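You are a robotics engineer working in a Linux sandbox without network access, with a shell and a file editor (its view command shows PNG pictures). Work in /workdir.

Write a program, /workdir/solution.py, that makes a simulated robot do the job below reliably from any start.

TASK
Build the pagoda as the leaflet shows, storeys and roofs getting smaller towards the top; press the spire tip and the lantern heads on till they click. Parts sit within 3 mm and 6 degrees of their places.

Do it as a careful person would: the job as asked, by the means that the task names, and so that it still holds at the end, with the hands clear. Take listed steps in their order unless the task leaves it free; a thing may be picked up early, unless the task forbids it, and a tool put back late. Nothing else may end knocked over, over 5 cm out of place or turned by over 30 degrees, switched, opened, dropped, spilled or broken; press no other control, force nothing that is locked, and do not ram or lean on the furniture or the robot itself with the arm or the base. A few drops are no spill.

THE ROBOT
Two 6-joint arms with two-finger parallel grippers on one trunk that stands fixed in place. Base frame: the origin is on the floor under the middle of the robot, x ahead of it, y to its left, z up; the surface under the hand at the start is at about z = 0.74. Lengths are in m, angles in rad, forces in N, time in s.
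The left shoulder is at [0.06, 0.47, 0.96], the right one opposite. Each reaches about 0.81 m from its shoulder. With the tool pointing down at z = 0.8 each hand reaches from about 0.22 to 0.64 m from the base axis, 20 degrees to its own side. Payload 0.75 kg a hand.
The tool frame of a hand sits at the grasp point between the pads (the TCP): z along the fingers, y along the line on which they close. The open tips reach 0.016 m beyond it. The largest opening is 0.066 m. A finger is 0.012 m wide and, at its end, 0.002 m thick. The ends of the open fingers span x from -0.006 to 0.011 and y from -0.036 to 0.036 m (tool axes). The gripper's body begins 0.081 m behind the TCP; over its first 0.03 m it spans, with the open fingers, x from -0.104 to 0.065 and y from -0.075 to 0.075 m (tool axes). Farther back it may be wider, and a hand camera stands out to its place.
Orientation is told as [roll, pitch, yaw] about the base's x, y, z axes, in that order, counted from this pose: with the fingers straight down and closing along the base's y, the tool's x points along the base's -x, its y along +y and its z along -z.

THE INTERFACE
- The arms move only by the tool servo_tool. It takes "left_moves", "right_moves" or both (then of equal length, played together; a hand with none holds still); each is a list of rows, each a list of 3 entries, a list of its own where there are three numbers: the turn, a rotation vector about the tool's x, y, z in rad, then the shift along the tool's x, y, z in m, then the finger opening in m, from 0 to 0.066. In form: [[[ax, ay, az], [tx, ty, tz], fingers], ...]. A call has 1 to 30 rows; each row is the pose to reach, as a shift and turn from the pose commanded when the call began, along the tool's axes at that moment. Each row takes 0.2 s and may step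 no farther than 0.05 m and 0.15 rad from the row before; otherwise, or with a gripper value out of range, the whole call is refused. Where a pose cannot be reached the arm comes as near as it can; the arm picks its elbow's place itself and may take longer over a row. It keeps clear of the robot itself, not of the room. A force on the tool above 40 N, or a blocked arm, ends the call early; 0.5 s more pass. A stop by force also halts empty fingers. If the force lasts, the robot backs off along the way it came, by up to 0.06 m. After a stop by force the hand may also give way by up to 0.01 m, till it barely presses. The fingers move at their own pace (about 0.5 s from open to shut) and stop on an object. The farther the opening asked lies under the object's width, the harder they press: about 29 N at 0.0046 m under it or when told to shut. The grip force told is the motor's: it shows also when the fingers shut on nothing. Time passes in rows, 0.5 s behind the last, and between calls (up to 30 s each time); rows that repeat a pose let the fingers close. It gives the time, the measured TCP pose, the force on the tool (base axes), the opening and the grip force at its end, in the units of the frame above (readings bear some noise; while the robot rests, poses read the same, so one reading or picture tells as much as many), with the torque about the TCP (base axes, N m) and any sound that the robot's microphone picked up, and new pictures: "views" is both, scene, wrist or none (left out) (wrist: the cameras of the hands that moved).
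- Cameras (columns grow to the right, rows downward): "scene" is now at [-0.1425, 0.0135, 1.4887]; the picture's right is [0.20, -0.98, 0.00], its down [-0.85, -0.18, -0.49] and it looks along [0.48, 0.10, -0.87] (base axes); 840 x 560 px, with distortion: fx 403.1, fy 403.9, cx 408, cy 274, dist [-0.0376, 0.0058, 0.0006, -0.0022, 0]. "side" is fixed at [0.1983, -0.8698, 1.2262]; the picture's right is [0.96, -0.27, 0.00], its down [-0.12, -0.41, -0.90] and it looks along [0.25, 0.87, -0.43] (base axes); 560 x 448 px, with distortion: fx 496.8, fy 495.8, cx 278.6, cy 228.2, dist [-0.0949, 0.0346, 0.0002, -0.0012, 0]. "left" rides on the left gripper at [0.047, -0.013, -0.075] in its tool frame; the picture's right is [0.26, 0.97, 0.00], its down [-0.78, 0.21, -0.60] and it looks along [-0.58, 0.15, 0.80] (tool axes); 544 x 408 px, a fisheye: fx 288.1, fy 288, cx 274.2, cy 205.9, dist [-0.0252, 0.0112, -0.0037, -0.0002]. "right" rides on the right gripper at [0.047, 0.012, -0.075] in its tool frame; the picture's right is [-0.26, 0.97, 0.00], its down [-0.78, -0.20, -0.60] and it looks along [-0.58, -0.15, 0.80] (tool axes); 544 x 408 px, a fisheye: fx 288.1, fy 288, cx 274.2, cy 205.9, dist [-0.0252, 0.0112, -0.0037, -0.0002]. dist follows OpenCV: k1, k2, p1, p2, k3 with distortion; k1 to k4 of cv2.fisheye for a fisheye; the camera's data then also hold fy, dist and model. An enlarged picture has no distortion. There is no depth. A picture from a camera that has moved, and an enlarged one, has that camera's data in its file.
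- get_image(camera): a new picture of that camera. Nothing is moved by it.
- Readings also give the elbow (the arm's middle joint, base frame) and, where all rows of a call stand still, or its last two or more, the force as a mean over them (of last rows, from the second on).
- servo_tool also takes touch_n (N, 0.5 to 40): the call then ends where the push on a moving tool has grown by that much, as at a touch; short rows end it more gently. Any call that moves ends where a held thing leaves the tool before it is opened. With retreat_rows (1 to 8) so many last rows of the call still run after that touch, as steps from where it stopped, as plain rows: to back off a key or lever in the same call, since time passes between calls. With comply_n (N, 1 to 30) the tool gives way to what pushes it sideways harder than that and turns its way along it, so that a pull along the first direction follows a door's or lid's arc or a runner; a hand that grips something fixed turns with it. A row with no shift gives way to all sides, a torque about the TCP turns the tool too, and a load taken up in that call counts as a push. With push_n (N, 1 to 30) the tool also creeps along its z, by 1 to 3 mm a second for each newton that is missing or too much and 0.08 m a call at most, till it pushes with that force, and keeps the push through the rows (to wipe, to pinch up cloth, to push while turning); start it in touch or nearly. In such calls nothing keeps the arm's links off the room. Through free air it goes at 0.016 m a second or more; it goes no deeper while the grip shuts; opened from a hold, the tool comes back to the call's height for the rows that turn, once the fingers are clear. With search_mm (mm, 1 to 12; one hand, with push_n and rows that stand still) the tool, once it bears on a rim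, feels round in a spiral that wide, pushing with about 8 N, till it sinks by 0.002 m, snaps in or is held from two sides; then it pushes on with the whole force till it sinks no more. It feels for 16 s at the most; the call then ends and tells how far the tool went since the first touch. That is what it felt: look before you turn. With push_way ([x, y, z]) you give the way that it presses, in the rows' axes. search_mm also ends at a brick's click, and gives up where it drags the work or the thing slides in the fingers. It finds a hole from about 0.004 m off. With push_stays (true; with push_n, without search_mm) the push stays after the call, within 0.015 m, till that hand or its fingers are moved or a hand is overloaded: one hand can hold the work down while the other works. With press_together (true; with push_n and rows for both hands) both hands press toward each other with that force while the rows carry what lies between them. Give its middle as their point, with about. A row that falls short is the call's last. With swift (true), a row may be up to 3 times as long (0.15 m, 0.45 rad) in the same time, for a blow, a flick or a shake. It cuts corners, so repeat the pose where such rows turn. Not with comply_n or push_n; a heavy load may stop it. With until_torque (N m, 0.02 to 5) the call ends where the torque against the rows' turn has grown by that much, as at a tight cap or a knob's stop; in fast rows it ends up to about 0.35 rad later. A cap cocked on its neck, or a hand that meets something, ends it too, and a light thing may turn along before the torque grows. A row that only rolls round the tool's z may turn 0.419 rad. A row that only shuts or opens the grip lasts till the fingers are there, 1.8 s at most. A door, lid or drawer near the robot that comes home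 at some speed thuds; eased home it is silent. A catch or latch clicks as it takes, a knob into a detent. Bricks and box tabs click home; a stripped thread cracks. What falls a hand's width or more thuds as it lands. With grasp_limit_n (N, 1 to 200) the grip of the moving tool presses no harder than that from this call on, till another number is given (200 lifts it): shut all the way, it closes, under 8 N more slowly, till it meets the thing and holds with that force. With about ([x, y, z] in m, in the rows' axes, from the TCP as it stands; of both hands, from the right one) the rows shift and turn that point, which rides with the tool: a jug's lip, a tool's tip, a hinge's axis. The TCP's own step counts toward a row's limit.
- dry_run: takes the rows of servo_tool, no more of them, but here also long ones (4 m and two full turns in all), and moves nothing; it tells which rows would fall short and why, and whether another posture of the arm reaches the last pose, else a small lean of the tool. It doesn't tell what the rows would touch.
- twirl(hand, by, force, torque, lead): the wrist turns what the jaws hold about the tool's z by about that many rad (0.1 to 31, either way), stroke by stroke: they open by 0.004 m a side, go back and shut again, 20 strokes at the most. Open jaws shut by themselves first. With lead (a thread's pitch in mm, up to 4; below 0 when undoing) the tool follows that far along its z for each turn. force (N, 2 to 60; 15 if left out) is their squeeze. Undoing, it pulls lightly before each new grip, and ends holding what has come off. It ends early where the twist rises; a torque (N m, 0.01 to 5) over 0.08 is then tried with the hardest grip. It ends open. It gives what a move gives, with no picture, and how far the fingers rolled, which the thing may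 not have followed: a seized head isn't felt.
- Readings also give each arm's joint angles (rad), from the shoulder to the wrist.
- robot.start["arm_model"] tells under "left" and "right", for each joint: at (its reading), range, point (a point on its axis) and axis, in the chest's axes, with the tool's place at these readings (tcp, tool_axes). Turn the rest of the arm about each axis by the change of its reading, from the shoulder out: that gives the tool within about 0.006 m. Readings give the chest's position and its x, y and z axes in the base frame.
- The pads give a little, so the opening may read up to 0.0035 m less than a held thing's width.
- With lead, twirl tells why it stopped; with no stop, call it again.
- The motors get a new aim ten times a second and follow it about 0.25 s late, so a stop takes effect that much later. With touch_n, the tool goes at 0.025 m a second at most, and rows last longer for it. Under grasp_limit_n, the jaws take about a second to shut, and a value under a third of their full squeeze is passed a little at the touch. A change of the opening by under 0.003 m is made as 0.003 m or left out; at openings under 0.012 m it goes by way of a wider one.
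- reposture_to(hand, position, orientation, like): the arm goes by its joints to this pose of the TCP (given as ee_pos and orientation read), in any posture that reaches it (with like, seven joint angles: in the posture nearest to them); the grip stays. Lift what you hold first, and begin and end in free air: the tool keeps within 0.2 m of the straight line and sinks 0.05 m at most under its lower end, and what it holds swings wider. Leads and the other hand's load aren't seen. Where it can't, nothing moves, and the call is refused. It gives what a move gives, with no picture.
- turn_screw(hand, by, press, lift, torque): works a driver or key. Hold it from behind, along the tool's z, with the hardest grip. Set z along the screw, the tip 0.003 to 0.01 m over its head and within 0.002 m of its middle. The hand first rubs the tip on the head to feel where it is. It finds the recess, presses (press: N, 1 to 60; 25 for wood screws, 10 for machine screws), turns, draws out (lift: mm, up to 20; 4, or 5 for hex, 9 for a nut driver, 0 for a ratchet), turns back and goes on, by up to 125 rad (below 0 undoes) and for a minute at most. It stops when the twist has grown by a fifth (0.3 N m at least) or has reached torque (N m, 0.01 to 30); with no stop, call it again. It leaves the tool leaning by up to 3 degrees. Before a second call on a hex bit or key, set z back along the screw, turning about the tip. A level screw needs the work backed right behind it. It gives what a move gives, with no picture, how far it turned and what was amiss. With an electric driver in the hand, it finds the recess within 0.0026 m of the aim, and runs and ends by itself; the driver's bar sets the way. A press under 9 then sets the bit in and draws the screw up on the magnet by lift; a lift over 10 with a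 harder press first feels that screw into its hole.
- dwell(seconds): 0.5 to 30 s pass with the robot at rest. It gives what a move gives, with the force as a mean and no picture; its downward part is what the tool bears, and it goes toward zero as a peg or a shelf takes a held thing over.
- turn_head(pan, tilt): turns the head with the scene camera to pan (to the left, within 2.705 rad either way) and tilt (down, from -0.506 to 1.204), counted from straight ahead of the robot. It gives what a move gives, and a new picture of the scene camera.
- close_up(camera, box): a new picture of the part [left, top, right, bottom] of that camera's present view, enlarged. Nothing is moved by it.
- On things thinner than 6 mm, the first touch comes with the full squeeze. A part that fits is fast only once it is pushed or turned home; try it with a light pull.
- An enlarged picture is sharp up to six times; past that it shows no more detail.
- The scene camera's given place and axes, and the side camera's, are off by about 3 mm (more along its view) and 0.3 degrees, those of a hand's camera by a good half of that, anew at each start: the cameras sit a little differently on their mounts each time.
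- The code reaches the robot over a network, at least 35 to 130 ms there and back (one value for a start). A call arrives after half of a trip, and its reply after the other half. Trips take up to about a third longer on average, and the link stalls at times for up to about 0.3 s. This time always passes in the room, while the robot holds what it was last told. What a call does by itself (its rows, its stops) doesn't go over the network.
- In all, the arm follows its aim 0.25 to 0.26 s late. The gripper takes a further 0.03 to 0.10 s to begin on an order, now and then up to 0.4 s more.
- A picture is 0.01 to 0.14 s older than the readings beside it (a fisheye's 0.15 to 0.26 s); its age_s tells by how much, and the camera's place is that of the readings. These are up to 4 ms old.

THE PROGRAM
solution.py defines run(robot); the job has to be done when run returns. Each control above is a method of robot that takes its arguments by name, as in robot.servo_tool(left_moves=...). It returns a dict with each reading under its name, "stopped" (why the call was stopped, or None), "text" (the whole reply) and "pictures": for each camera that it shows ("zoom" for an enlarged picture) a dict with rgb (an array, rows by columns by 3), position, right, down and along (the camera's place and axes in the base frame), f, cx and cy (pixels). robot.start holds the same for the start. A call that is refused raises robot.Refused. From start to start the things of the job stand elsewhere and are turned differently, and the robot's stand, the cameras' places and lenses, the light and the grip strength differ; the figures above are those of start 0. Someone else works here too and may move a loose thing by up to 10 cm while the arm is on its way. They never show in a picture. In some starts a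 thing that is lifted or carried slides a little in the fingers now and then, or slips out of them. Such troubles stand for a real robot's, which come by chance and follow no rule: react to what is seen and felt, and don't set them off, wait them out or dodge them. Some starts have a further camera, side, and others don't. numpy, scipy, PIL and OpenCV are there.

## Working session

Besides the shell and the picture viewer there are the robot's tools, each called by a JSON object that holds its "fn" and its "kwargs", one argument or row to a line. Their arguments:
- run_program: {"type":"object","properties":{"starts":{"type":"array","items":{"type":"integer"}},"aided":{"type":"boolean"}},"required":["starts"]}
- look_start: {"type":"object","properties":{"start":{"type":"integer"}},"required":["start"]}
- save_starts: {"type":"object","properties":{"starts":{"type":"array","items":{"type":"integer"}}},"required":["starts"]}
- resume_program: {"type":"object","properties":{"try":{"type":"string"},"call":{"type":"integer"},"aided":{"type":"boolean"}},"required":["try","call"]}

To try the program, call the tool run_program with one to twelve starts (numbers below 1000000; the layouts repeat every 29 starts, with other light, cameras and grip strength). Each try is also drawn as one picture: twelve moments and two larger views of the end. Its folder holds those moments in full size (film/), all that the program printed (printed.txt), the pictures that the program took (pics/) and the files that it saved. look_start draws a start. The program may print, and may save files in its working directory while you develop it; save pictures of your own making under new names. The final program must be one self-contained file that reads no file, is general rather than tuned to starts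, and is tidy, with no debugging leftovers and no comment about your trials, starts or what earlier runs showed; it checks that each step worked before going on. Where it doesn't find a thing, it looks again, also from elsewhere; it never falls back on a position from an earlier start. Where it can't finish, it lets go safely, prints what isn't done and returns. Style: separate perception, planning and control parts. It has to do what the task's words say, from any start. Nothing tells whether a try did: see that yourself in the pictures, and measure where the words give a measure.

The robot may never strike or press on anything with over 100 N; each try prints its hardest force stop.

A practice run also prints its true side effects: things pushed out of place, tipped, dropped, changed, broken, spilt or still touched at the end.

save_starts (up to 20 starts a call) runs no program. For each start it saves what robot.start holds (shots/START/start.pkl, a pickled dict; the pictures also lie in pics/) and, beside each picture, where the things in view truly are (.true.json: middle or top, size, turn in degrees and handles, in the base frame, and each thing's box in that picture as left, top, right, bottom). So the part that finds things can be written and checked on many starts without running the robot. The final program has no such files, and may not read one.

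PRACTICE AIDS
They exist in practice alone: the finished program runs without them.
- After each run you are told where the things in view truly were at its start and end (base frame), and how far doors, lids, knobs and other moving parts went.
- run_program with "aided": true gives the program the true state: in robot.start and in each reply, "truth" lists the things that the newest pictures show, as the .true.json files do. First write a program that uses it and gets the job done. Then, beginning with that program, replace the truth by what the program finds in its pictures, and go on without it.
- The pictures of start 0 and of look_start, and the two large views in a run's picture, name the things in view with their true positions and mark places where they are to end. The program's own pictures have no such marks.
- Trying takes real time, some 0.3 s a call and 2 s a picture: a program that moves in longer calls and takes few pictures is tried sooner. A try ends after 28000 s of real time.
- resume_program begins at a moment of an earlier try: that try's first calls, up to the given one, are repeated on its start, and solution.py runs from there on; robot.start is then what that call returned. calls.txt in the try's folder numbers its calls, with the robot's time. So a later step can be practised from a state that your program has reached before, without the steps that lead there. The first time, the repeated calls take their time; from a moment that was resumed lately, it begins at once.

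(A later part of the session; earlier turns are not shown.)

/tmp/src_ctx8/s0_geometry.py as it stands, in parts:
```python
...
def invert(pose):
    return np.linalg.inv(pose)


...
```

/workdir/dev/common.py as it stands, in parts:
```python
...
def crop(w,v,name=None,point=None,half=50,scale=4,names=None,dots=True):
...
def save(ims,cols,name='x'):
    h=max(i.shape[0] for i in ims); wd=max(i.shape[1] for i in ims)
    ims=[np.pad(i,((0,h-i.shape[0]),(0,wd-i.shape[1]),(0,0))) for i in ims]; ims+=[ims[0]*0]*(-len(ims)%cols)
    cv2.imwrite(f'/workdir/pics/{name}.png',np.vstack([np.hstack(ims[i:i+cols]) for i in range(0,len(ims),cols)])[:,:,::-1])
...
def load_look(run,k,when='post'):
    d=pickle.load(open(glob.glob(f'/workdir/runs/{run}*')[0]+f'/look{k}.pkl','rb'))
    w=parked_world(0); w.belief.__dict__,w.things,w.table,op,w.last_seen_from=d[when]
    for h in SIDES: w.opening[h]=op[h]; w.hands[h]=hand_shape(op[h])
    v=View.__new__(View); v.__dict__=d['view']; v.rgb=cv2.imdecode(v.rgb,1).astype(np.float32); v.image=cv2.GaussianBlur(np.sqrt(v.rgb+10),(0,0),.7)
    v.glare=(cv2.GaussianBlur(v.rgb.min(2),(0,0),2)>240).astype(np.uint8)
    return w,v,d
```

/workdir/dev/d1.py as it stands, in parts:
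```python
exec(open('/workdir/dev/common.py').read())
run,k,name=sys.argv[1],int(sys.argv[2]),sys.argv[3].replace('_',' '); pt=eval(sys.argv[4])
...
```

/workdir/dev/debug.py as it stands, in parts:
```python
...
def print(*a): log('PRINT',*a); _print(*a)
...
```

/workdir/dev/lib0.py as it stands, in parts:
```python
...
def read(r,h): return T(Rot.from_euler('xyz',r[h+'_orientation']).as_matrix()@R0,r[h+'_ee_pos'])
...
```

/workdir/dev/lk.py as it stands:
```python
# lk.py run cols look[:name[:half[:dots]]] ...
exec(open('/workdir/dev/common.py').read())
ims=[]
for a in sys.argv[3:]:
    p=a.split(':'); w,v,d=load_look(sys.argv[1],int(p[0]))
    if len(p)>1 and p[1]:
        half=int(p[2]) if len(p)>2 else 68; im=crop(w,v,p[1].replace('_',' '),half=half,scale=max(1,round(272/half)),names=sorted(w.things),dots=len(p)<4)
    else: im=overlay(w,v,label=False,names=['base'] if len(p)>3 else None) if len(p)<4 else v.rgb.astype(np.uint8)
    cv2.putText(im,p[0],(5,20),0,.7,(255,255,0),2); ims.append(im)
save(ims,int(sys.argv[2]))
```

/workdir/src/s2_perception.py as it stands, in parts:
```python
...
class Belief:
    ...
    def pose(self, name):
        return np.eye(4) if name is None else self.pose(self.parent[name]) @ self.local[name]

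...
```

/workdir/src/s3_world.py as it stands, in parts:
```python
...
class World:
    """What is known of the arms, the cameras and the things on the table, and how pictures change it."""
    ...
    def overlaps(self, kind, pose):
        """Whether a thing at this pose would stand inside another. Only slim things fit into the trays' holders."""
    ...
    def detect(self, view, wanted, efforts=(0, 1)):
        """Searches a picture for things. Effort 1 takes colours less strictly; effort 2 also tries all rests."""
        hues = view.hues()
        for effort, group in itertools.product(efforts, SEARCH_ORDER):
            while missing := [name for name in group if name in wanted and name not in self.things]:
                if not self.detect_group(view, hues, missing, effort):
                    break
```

View /workdir/pics/x1.png

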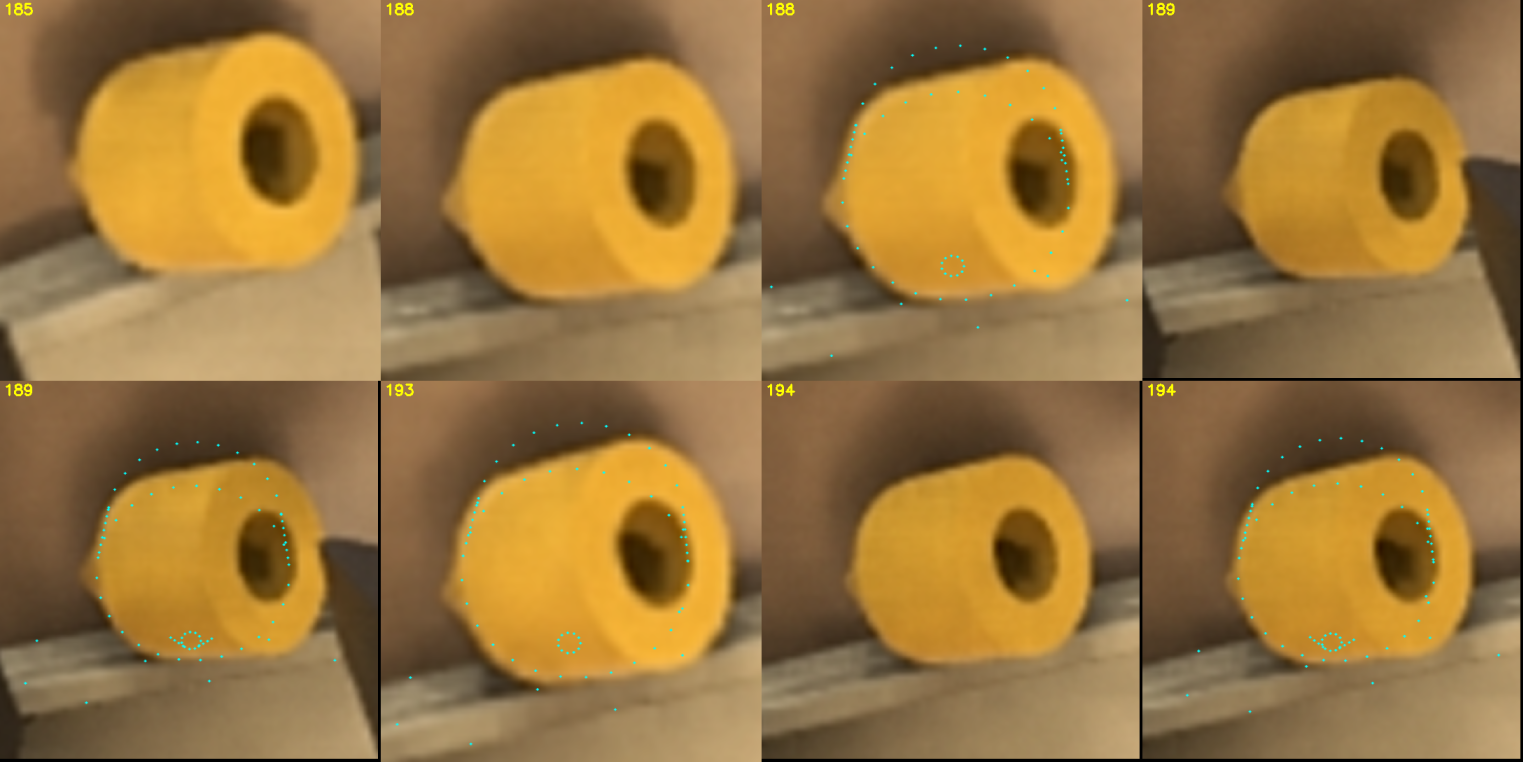

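View /workdir/pics/x.png

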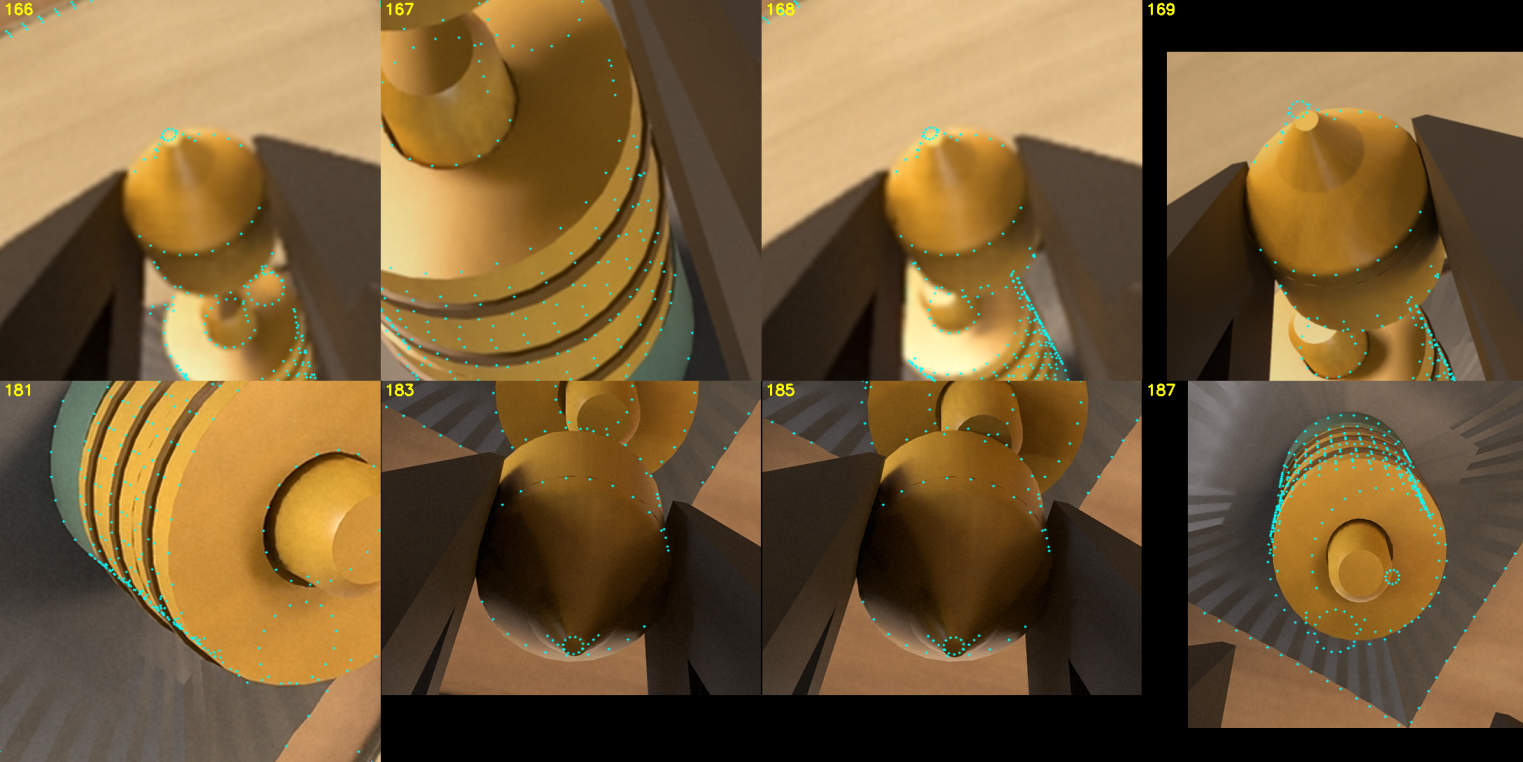

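```bash
cd /workdir; cat > dev/d3.py <<'E'
# d3.py run look name : candidates of a kind in a look
exec(open('/workdir/dev/common.py').read())
run,k,name=sys.argv[1],int(sys.argv[2]),sys.argv[3].replace('_',' ')
w,v,d=load_look(run,k); w.mirages=[]
old=w.pose(name) if name in w.belief.slot else None
w.things.discard(name)
oc=World.candidates
def cand(s,view,kind,*a):
    r=oc(s,view,kind,*a)
    for sc,f,rest in sorted(r,key=lambda e:-e[0])[:8]:
        print('   %.2f'%sc,(f[:3,3]*1e3).round(1),'yaw %.0f'%np.degrees(np.arctan2(f[1,0],f[0,0])),'rest',[i for i,x in enumerate(kind.rests) if x is rest],s.overlaps(kind,f@rest))
    print(); return r
World.candidates=cand
t=time.time(); w.detect(v,[name],tuple(int(c) for c in (sys.argv[4] if len(sys.argv)>4 else '012'))); print(time.time()-t,name in w.things and w.pose(name))
if name in w.things: save([crop(w,v,name,half=40,scale=6),crop(w,v,name,half=40,scale=6,dots=False)],2)
E
python dev/d3.py 030_start4 187 tip; python dev/d3.py 030_start4 188 tip;  python dev/d3.py 030_start4 2 tip; head -8 runs/030_start4/log.txt | cut -c1-200
```

```text
   0.57 [ 456.8 -273.3  739.7] yaw -3 rest [1] False
   0.57 [ 456.7 -273.3  740.4] yaw -2 rest [1] False
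   0.50 [ 460.2 -268.   739.8] yaw 101 rest [0] False
   0.50 [ 460.1 -268.   740. ] yaw 101 rest [0] False
   0.49 [ 461.  -272.7  740. ] yaw -2 rest [1] False
   0.49 [ 460.2 -268.   740.3] yaw 102 rest [0] False
   0.49 [ 461.1 -272.6  740.1] yaw -2 rest [1] False
   0.48 [ 461.  -272.6  739.5] yaw -3 rest [1] False

   0.58 [ 456.8 -273.3  739.9] yaw 3 rest [1] False
   0.57 [ 456.9 -273.3  739.4] yaw 3 rest [1] False
   0.57 [ 456.7 -273.3  740. ] yaw 1 rest [1] False
   0.57 [ 456.7 -273.3  740. ] yaw -3 rest [1] False
   0.50 [ 460.1 -268.1  740.4] yaw 101 rest [0] False
   0.49 [ 460.2 -268.   739.9] yaw 102 rest [0] False
   0.49 [ 461.1 -272.7  739.9] yaw -2 rest [1] False
   0.48 [ 461.  -272.7  739.9] yaw 3 rest [1] False

10.478273868560791 [[ 0.998 -0.06  -0.     0.461]
 [ 0.06   0.998  0.    -0.273]
 [ 0.    -0.     1.     0.74 ]
 [ 0.     0.     0.     1.   ]]
   0.58 [ 460.4 -274.   741.3] yaw -5 rest [1] False
   0.56 [ 460.5 -273.9  740.6] yaw -4 rest [1] False
   0.56 [ 460.6 -273.9  740.4] yaw 2 rest [1] False
   0.54 [ 460.5 -273.9  739.5] yaw -3 rest [1] False
   0.39 [ 457.9 -269.7  740.2] yaw 150 rest [0] False
   0.39 [ 458.  -269.6  739.8] yaw 150 rest [0] False
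   0.38 [ 457.7 -269.6  740.3] yaw 141 rest [0] False
   0.38 [ 456.3 -276.1  740.7] yaw 139 rest [0] False

   0.57 [ 460.6 -273.3  740.4] yaw -8 rest [1] False
   0.56 [ 460.5 -273.9  740.3] yaw -0 rest [1] False
   0.55 [ 460.5 -273.9  739.8] yaw -6 rest [1] False
   0.54 [ 460.3 -274.   739.8] yaw 3 rest [1] False
   0.42 [ 457.8 -269.7  740. ] yaw 148 rest [0] False
   0.41 [ 457.9 -269.6  739.7] yaw 149 rest [0] False
   0.40 [ 456.5 -276.5  740. ] yaw 132 rest [0] False
   0.39 [ 457.8 -269.6  740.2] yaw 142 rest [0] False

14.132858753204346 [[ 0.991  0.135  0.     0.461]
 [-0.135  0.991 -0.    -0.274]
 [-0.     0.     1.     0.74 ]
 [ 0.     0.     0.     1.   ]]
   0.32 [ 325.3 -113.   745.7] yaw 0 rest [1] True
   0.30 [ 330.8 -114.6  745.8] yaw 0 rest [1] True
   0.28 [334.4 -65.5 746. ] yaw -172 rest [0] False
   0.27 [348.2 100.1 740.1] yaw 5 rest [0] True
   0.26 [334.8 -68.1 746.3] yaw -171 rest [0] True
   0.25 [360.5  99.  740.5] yaw 9 rest [0] True
   0.23 [ 323.9 -116.1  746.9] yaw -113 rest [0] True
   0.22 [ 325.  -147.8  745.1] yaw 1 rest [1] False

   0.51 [335.7  87.  754.1] yaw -180 rest [0] False
   0.51 [335.3 103.9 740. ] yaw -179 rest [0] False
   0.51 [335.3  94.1 739.5] yaw -180 rest [0] False
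   0.50 [335.3  94.4 739.7] yaw -180 rest [0] False
   0.50 [334.7 -67.7 745.8] yaw -170 rest [0] True
   0.49 [ 330.8 -114.4  745.9] yaw 7 rest [1] True
   0.48 [334.4 -65.4 746.2] yaw -173 rest [0] False
   0.48 [334.5 -65.3 746.4] yaw -173 rest [0] False

11.95460319519043 [[-0.    -0.001 -1.     0.349]
 [-0.    -1.     0.001  0.094]
 [-1.     0.     0.     0.749]
 [ 0.     0.     0.     1.   ]]
[  13    38]   look1 scene f1552 0.1s x1: base 0.89/354/1.4/s2, leaflet 0.98/56/2.9/s11  
[  13   168] SURVEY missing [] 52s
[  13   169] PICK stairs left [328. -85. 778.] lean15 o43 q[-1.19  1.07  0.78  0.22  1.13  2.2 ]
[  17   199]   look2 left f288 0.5s x1: parts tray 0.77/248/11.3/s4, ring 1 0.77/116/0.9/s0, ring 2 0.90/112/0.3/s1, stairs 0.81/105/0.5/s1, base 0.90/59/1.5/s4  
[  19   202]   look3 left f288 0.3s x1: parts tray 0.80/237/0.1/s1, ring 1 0.80/113/0.6/s0, ring 2 0.91/110/0.1/s0, stairs 0.79/93/0.2/s0, base 0.89/55/0.2/s1  
[  21   204]   look4 left f288 0.3s x1: parts tray 0.80/222/0.5/s4, ring 1 0.78/113/0.7/s2, ring 2 0.89/110/0.2/s1, stairs 0.75/92/0.2/s1, base 0.85/32/0.3/s1  
[  27   209]   approach up [2.3 -1.5 -0.3] [2.6 -5.2 0.8] [0.2 -1.1 0.6] [2.6 -2.4 -3.3] [-0.2 -0.2 0.3] n 6 tilt [0.1 -0.1 0.1]
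[  30   213]   grasp w-1.0 [1.3 1.4 0.8 -0.5 0.1 0.1]
```

```bash
cd /workdir; python dev/lk.py 030_start4 3 187 188 186:tip:100:n; python - <<'E'
exec(open('/workdir/dev/common.py').read())
w,v,d=load_look('030_start4',188); print(w.pose('parts tray'),invert(w.pose('parts tray'))@w.pose('tip'), w.table)
w,v,d=load_look('030_start4',2); print(w.pose('tip'),invert(w.pose('parts tray'))@w.pose('tip'))
w,v,d=load_look('030_start4',185,'pre'); print(w.pose('tip'))
E
```

```text
[[ 1.    -0.006 -0.001  0.442]
 [ 0.006  1.    -0.    -0.133]
 [ 0.001  0.     1.     0.74 ]
 [ 0.     0.     0.     1.   ]] [[ 0.999 -0.054  0.     0.018]
 [ 0.054  0.999  0.    -0.14 ]
 [-0.    -0.     1.     0.001]
 [ 0.     0.     0.     1.   ]] [[ 0.24  -0.52 ]
 [ 0.995  0.765]]
[[ 0.989 -0.146 -0.     0.461]
 [ 0.146  0.989  0.    -0.273]
 [ 0.    -0.     1.     0.74 ]
 [ 0.     0.     0.     1.   ]] [[ 0.99  -0.143 -0.001  0.018]
 [ 0.143  0.99  -0.002 -0.139]
 [ 0.002  0.002  1.     0.   ]
 [ 0.     0.     0.     1.   ]]
[[ 0.989 -0.146 -0.001  0.461]
 [ 0.146  0.989  0.001 -0.272]
 [ 0.001 -0.001  1.     0.74 ]
 [ 0.     0.     0.     1.   ]]
```

View /workdir/pics/x.png

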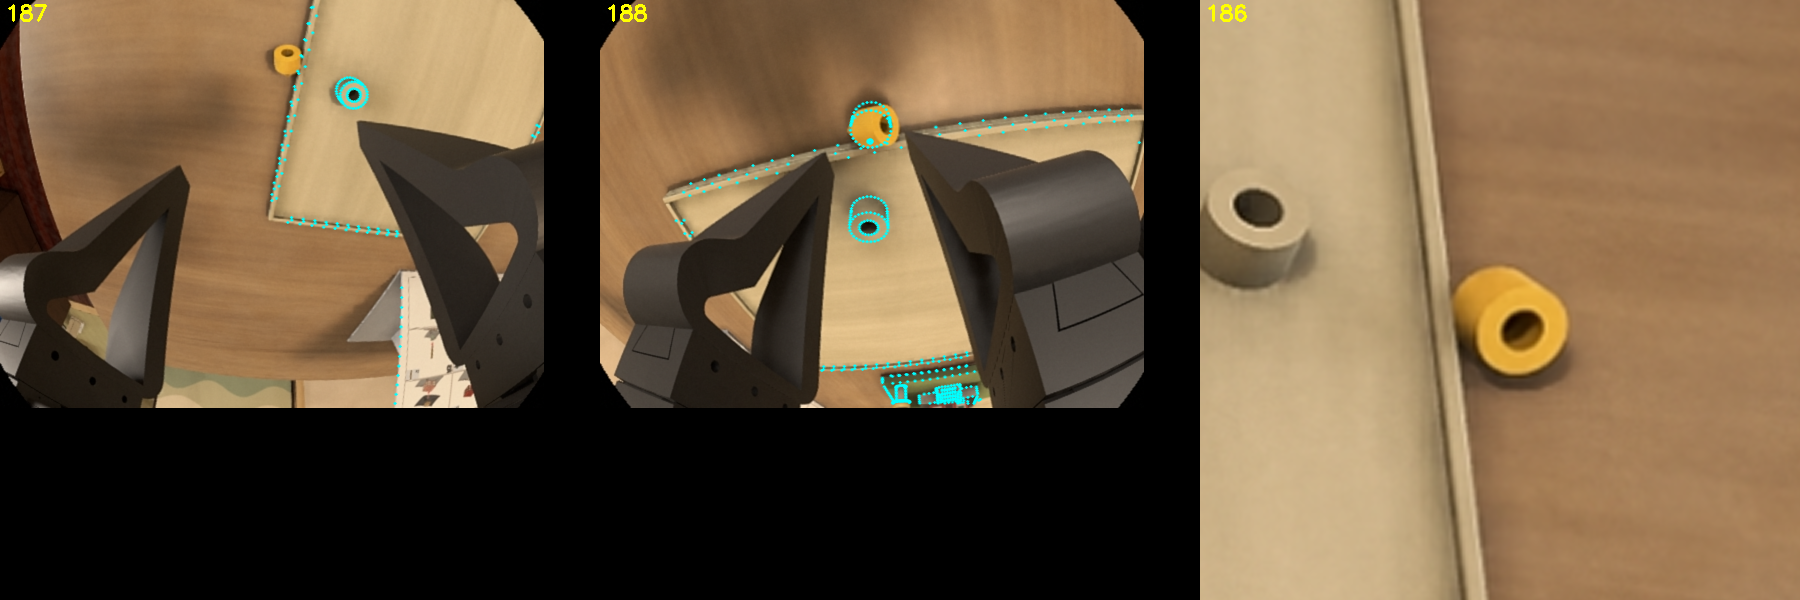

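```bash
cd /workdir; grep -c "left the tool" runs/0[23]*/log.txt | grep -v ":0"; awk '/PICK post 1/{f=1} /PICK storey 1/{f=0} f' runs/030_start13/log.txt | grep -vE "approach" | cut -c1-210 | awk '/PICK head 2/{f=1} f' | head -48
```

```text
runs/020_start3/log.txt:14
runs/023_start1/log.txt:4
runs/023_start12/log.txt:1
runs/029_start14/log.txt:1
runs/029_start18/log.txt:1
runs/029_start27/log.txt:1
runs/029_start5/log.txt:1
runs/030_start0/log.txt:2
runs/030_start10/log.txt:1
runs/030_start9/log.txt:2
[ 194   453] PICK head 2 right [ 407. -261.  769.] lean0 o36 q[0.54 0.53 1.87 0.   0.74 0.46]
[ 197   460]   look36 right f288 0.4s x1: ring 2 0.81/116/0.8/s0, ring 1 0.85/113/0.4/s0, head 2 0.72/108/1.2/s2, tip NO, storey 1 0.88/117/0.1/s0, parts tray 0.96/61/0.0/s0, ring 3 0.77/57/0.5/s0, storey 2 0.9
[ 199   463]   look37 right f288 1.1s x4: ring 2 0.82/116/1.0/s6, ring 1 0.84/112/0.7/s1, head 2 0.72/110/0.6/s1, tip NO, storey 1 0.84/117/0.3/s2, parts tray 0.96/48/0.1/s0, ring 3 0.74/40/0.2/s0, storey 5 0.7
[ 205   470]   grasp w-2.2 [0.6 -0.6 0.5 0.3 0.5 0.2]
[ 206   473] RECOVER
[ 214   480]   look38 scene f1529 0.6s x1: parts tray 0.90/369/0.3/s1, base 0.88/319/0.2/s0, roof tray 0.94/247/0.5/s1, roof 5 0.93/166/0.9/s0, storey 2 0.96/144/0.4/s0, roof 1 0.91/139/0.7/s1, roof 2 0.94/139/
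[ 214   481]   look39 scene f1529 0.6s x1: parts tray 0.90/369/0.3/s1, base 0.88/319/0.2/s0, roof tray 0.94/247/0.5/s1, roof 5 0.93/166/0.9/s0, storey 2 0.96/144/0.5/s0, roof 1 0.91/139/0.8/s1, roof 2 0.94/139/
[ 214   497] SURVEY missing [] 16s
[ 214   498] MOUNT head 2 right [380. -40. 799.] lean1 o36 q[ 0.93  0.82  1.16 -0.01  1.15  1.02]
[ 216   523]   look40 right f288 0.6s x1: base 0.80/123/1.1/s1, head 1 0.76/116/0.3/s1, parts tray 0.81/244/0.7/s1, head 2 0.65/84/3.0/s2, ring 1 0.79/102/0.1/s0, post 2 0.48/64/0.3/s0, stairs 0.89/42/0.0/s0, p
[ 217   525]   look41 right f1357 0.5s x3: post 2 0.63/63/1.0/s3, head 2 0.60/38/0.2/s2, base 0.74/29/0.5/s4  
[ 219   531]   look42 right f288 0.3s x1: base 0.80/134/0.2/s0, parts tray 0.82/221/0.2/s1, head 1 0.74/105/0.2/s0, head 2 0.72/83/0.2/s1, ring 1 0.81/62/0.1/s0, post 2 NO, post 1 0.69/16/0.5/s0, stairs 0.97/16
[ 220   533]   look43 right f1478 0.5s x3: head 2 0.46/85/0.2/s1, post 2 NO, base 0.68/23/0.2/s1  
[ 227   545]   lower [0.8 1.1 -14.0]3 [1.1 1.4 -10.9]4 [-0.1 0.5 -10.6]7 tilt [0.1 -0.2 0.3]
[ 233   554]   press w22.8 [2.5 2.1 5.4]8 [1.3 0.1 5.4]7 [-0.1 -0.3 5.3]7 [-1.1 0.3 4.4]9 [-1.3 -0.1 1.5]9 [-4.2 -2.3 -2.5]8
[ 237   561]   look44 right f288 0.4s x1: base 0.82/158/0.3/s2, head 1 0.76/126/0.2/s0, parts tray 0.79/286/0.1/s0, head 2 0.66/100/4.5/s12, ring 1 0.74/49/0.1/s0, storey 4 0.86/65/0.2/s0, tip 0.59/88/0.1/s0, p
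[ 238   562]   look45 right f1385 0.3s x2: head 2 NO, base 0.82/26/0.6/s7 MISSING {'head 2'}
[ 238   562]   seat head 2 [-5.2 -5.3 0.4] tilt 5.7 truth err None
[ 238   562] PRESS head 2
[ 240   567]   look46 right f288 0.5s x1: base 0.82/147/0.7/s1, head 1 0.68/140/0.5/s2, head 2 0.51/107/1.8/s3, parts tray 0.95/50/0.5/s1, storey 2 0.99/25/0.1/s0, post 2 0.75/24/0.4/s1, roof 2 0.85/107/0.4/s1,
[ 241   569]   look47 right f1369 0.5s x3: head 2 NO, base 0.69/29/0.2/s1, post 2 0.58/23/1.1/s3 MISSING {'head 2'}
[ 270   620]   press w6.1 [-8.7 0.8 3.9]1 [-6.9 0.2 3.8]1 [-5.1 1.1 4.1]1 [-3.3 0.5 4.0]1 [-0.8 0.2 4.1]0 [1.0 1.7 4.3]2 [0.9 0.2 4.4]3 [0.1 -0.5 3.9]5 [-1.0 -0.5 3.7]5 [-1.1 -0.7 3.5]8 [-1.2 -0.7 3.5]8 [0.1 0.
[ 274   629]   look48 right f288 1.7s x4: base 0.69/143/0.2/s1, head 1 0.69/142/0.2/s1, head 2 NO, parts tray 0.93/54/0.2/s1, stairs 0.71/33/0.3/s1, storey 2 0.99/27/0.1/s0, post 2 NO, roof 2 0.78/102/0.1/s0, p
[ 274   629] PRINT Trouble: the head 2 isn't where it was.
[ 274   629] RECOVER
[ 284   648]   look49 scene f1531 0.7s x1: parts tray 0.89/498/0.1/s1, base 0.83/318/0.3/s0, roof tray 0.95/247/0.4/s1, roof 5 0.93/166/0.9/s0, storey 2 0.95/144/0.4/s0, roof 1 0.92/139/0.8/s0, roof 2 0.94/139/
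[ 284   649]   look50 scene f1531 0.6s x1: parts tray 0.89/498/0.1/s1, base 0.82/320/0.3/s0, roof tray 0.95/247/0.4/s1, roof 5 0.93/166/0.9/s0, storey 2 0.95/144/0.4/s0, roof 1 0.92/139/0.8/s0, roof 2 0.94/139/
[ 284   650]   look51 scene f1531 0.6s x1: parts tray 0.89/498/0.1/s1, base 0.80/327/0.3/s0, roof tray 0.95/247/0.4/s1, roof 5 0.93/166/0.9/s0, storey 2 0.95/144/0.4/s0, roof 1 0.92/139/0.8/s0, roof 2 0.94/139/
[ 284   685] SURVEY missing [] 36s
[ 284   694] PICK roof 1 left [543. 208. 786.] lean0 o35 q[-0.5   0.9   1.06 -0.    1.18  1.06]
[ 287   726]   look52 left f288 1.6s x3: roof 1 0.89/111/0.3/s0, roof 2 0.91/75/0.8/s2, roof tray 0.88/51/1.6/s1, post 2 NO, base 0.84/55/1.1/s4, storey 4 0.75/138/0.8/s1, parts tray 0.50/150/0.6/s3, leaflet 0.
[ 289   730]   look53 left f288 0.4s x1: roof 1 0.87/106/0.5/s2, post 2 NO, roof 2 0.93/44/0.4/s2, roof tray 0.91/38/0.3/s3, base 0.86/53/0.2/s1, storey 4 0.75/116/0.2/s0, parts tray 0.56/89/0.2/s1, storey 2 0.
[ 295   736]   grasp w-0.7 [0.9 -1.2 0.1 0.5 0.5 0.1]
[ 296   742] PUT_DOWN roof 1 left [537. 516. 781.] lean0 o48 q[0.1  0.68 1.5  0.   0.96 0.1 ]
[ 298   752]   look54 left f288 0.2s x1: roof 1 0.84/86/0.2/s1, roof 3 0.89/54/4.5/s8, roof tray 0.92/26/1.8/s9  
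[ 303   758]   lower [0.2 -0.1 -12.3]2 [1.4 0.3 -8.2]1 [1.9 -0.0 -5.5]4 [1.5 -0.0 -5.3]7 tilt [0.1 -0.5 -0.1]
[ 307   764]   look55 left f288 0.2s x1: roof 1 0.84/117/1.8/s1, roof 3 0.88/45/0.8/s1, roof tray 0.96/20/0.5/s3  
[ 307   765] PICK post 2 left [569. 148. 763.] lean47 o23 q[-0.78  0.96  1.27  1.1   0.79 -1.46]
[ 310   773]   look56 left f288 1.3s x4: post 2 NO, roof tray 0.92/65/1.2/s1, roof 3 0.64/47/0.9/s1, base 0.85/19/3.7/s6, leaflet 0.60/21/0.8/s1 MISSING {'post 2'}
[ 310   773] PRINT Trouble: the post 2 isn't where it was.
[ 310   773] RECOVER
[ 321   789]   look57 scene f1534 0.6s x1: parts tray 0.89/498/0.1/s0, base 0.82/323/0.3/s0, roof tray 0.96/257/0.3/s1, roof 5 0.93/166/0.8/s0, storey 2 0.95/144/0.5/s0, roof 2 0.95/139/1.1/s1, roof 4 0.93/139/
[ 321   798] SURVEY missing [] 11s
[ 321   818] PICK post 2 right [ 494. -347.  764.] lean15 o23 q[0.19 0.58 1.82 0.36 0.6  1.96]
[ 324   847]   look58 right f288 1.7s x4: parts tray 0.68/206/1.4/s1, ring 3 0.81/113/0.6/s0, ring 2 0.80/112/0.8/s1, post 2 NO, storey 3 0.87/90/0.1/s0, storey 1 0.84/58/0.2/s0, spire 0.84/55/0.7/s1, tip 0.86/
[ 324   847] PRINT Trouble: the post 2 isn't where it was.
[ 324   847] RECOVER
[ 334   867]   look59 scene f1534 0.6s x1: parts tray 0.89/498/0.1/s0, base 0.82/323/0.3/s0, roof tray 0.96/257/0.4/s1, roof 5 0.93/166/0.9/s0, storey 2 0.95/144/0.5/s0, roof 2 0.95/139/1.1/s1, roof 4 0.93/139/
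```

```bash
cd /workdir; grep -E "press w6.1" runs/030_start13/log.txt | head -1 | cut -c1-900; python dev/lk.py 030_start13 4 41:post_2:200 43:head_2:272 44:head_2:68 45:head_2:272 46:head_2:68 47:head_2:272 48:head_2:136 49:post_1:272; python - <<'E'
import cv2
im=cv2.imread(f'/workdir/pics/x.png'); cv2.imwrite(f'/workdir/pics/x.png',cv2.resize(im,None,fx=.75,fy=.75,interpolation=cv2.INTER_AREA))
E
```

```text
[ 270   620]   press w6.1 [-8.7 0.8 3.9]1 [-6.9 0.2 3.8]1 [-5.1 1.1 4.1]1 [-3.3 0.5 4.0]1 [-0.8 0.2 4.1]0 [1.0 1.7 4.3]2 [0.9 0.2 4.4]3 [0.1 -0.5 3.9]5 [-1.0 -0.5 3.7]5 [-1.1 -0.7 3.5]8 [-1.2 -0.7 3.5]8 [0.1 0.4 3.5]7 [-0.2 -0.1 3.0]12 [-1.2 0.4 2.6]13 [-2.1 0.8 2.0]13 [-2.1 0.8 1.9]12 [-0.9 0.9 2.1]12 [-0.9 -0.3 1.9]13 [-0.5 -0.8 -0.3]14 [-2.9 -5.0 -10.5]0
```

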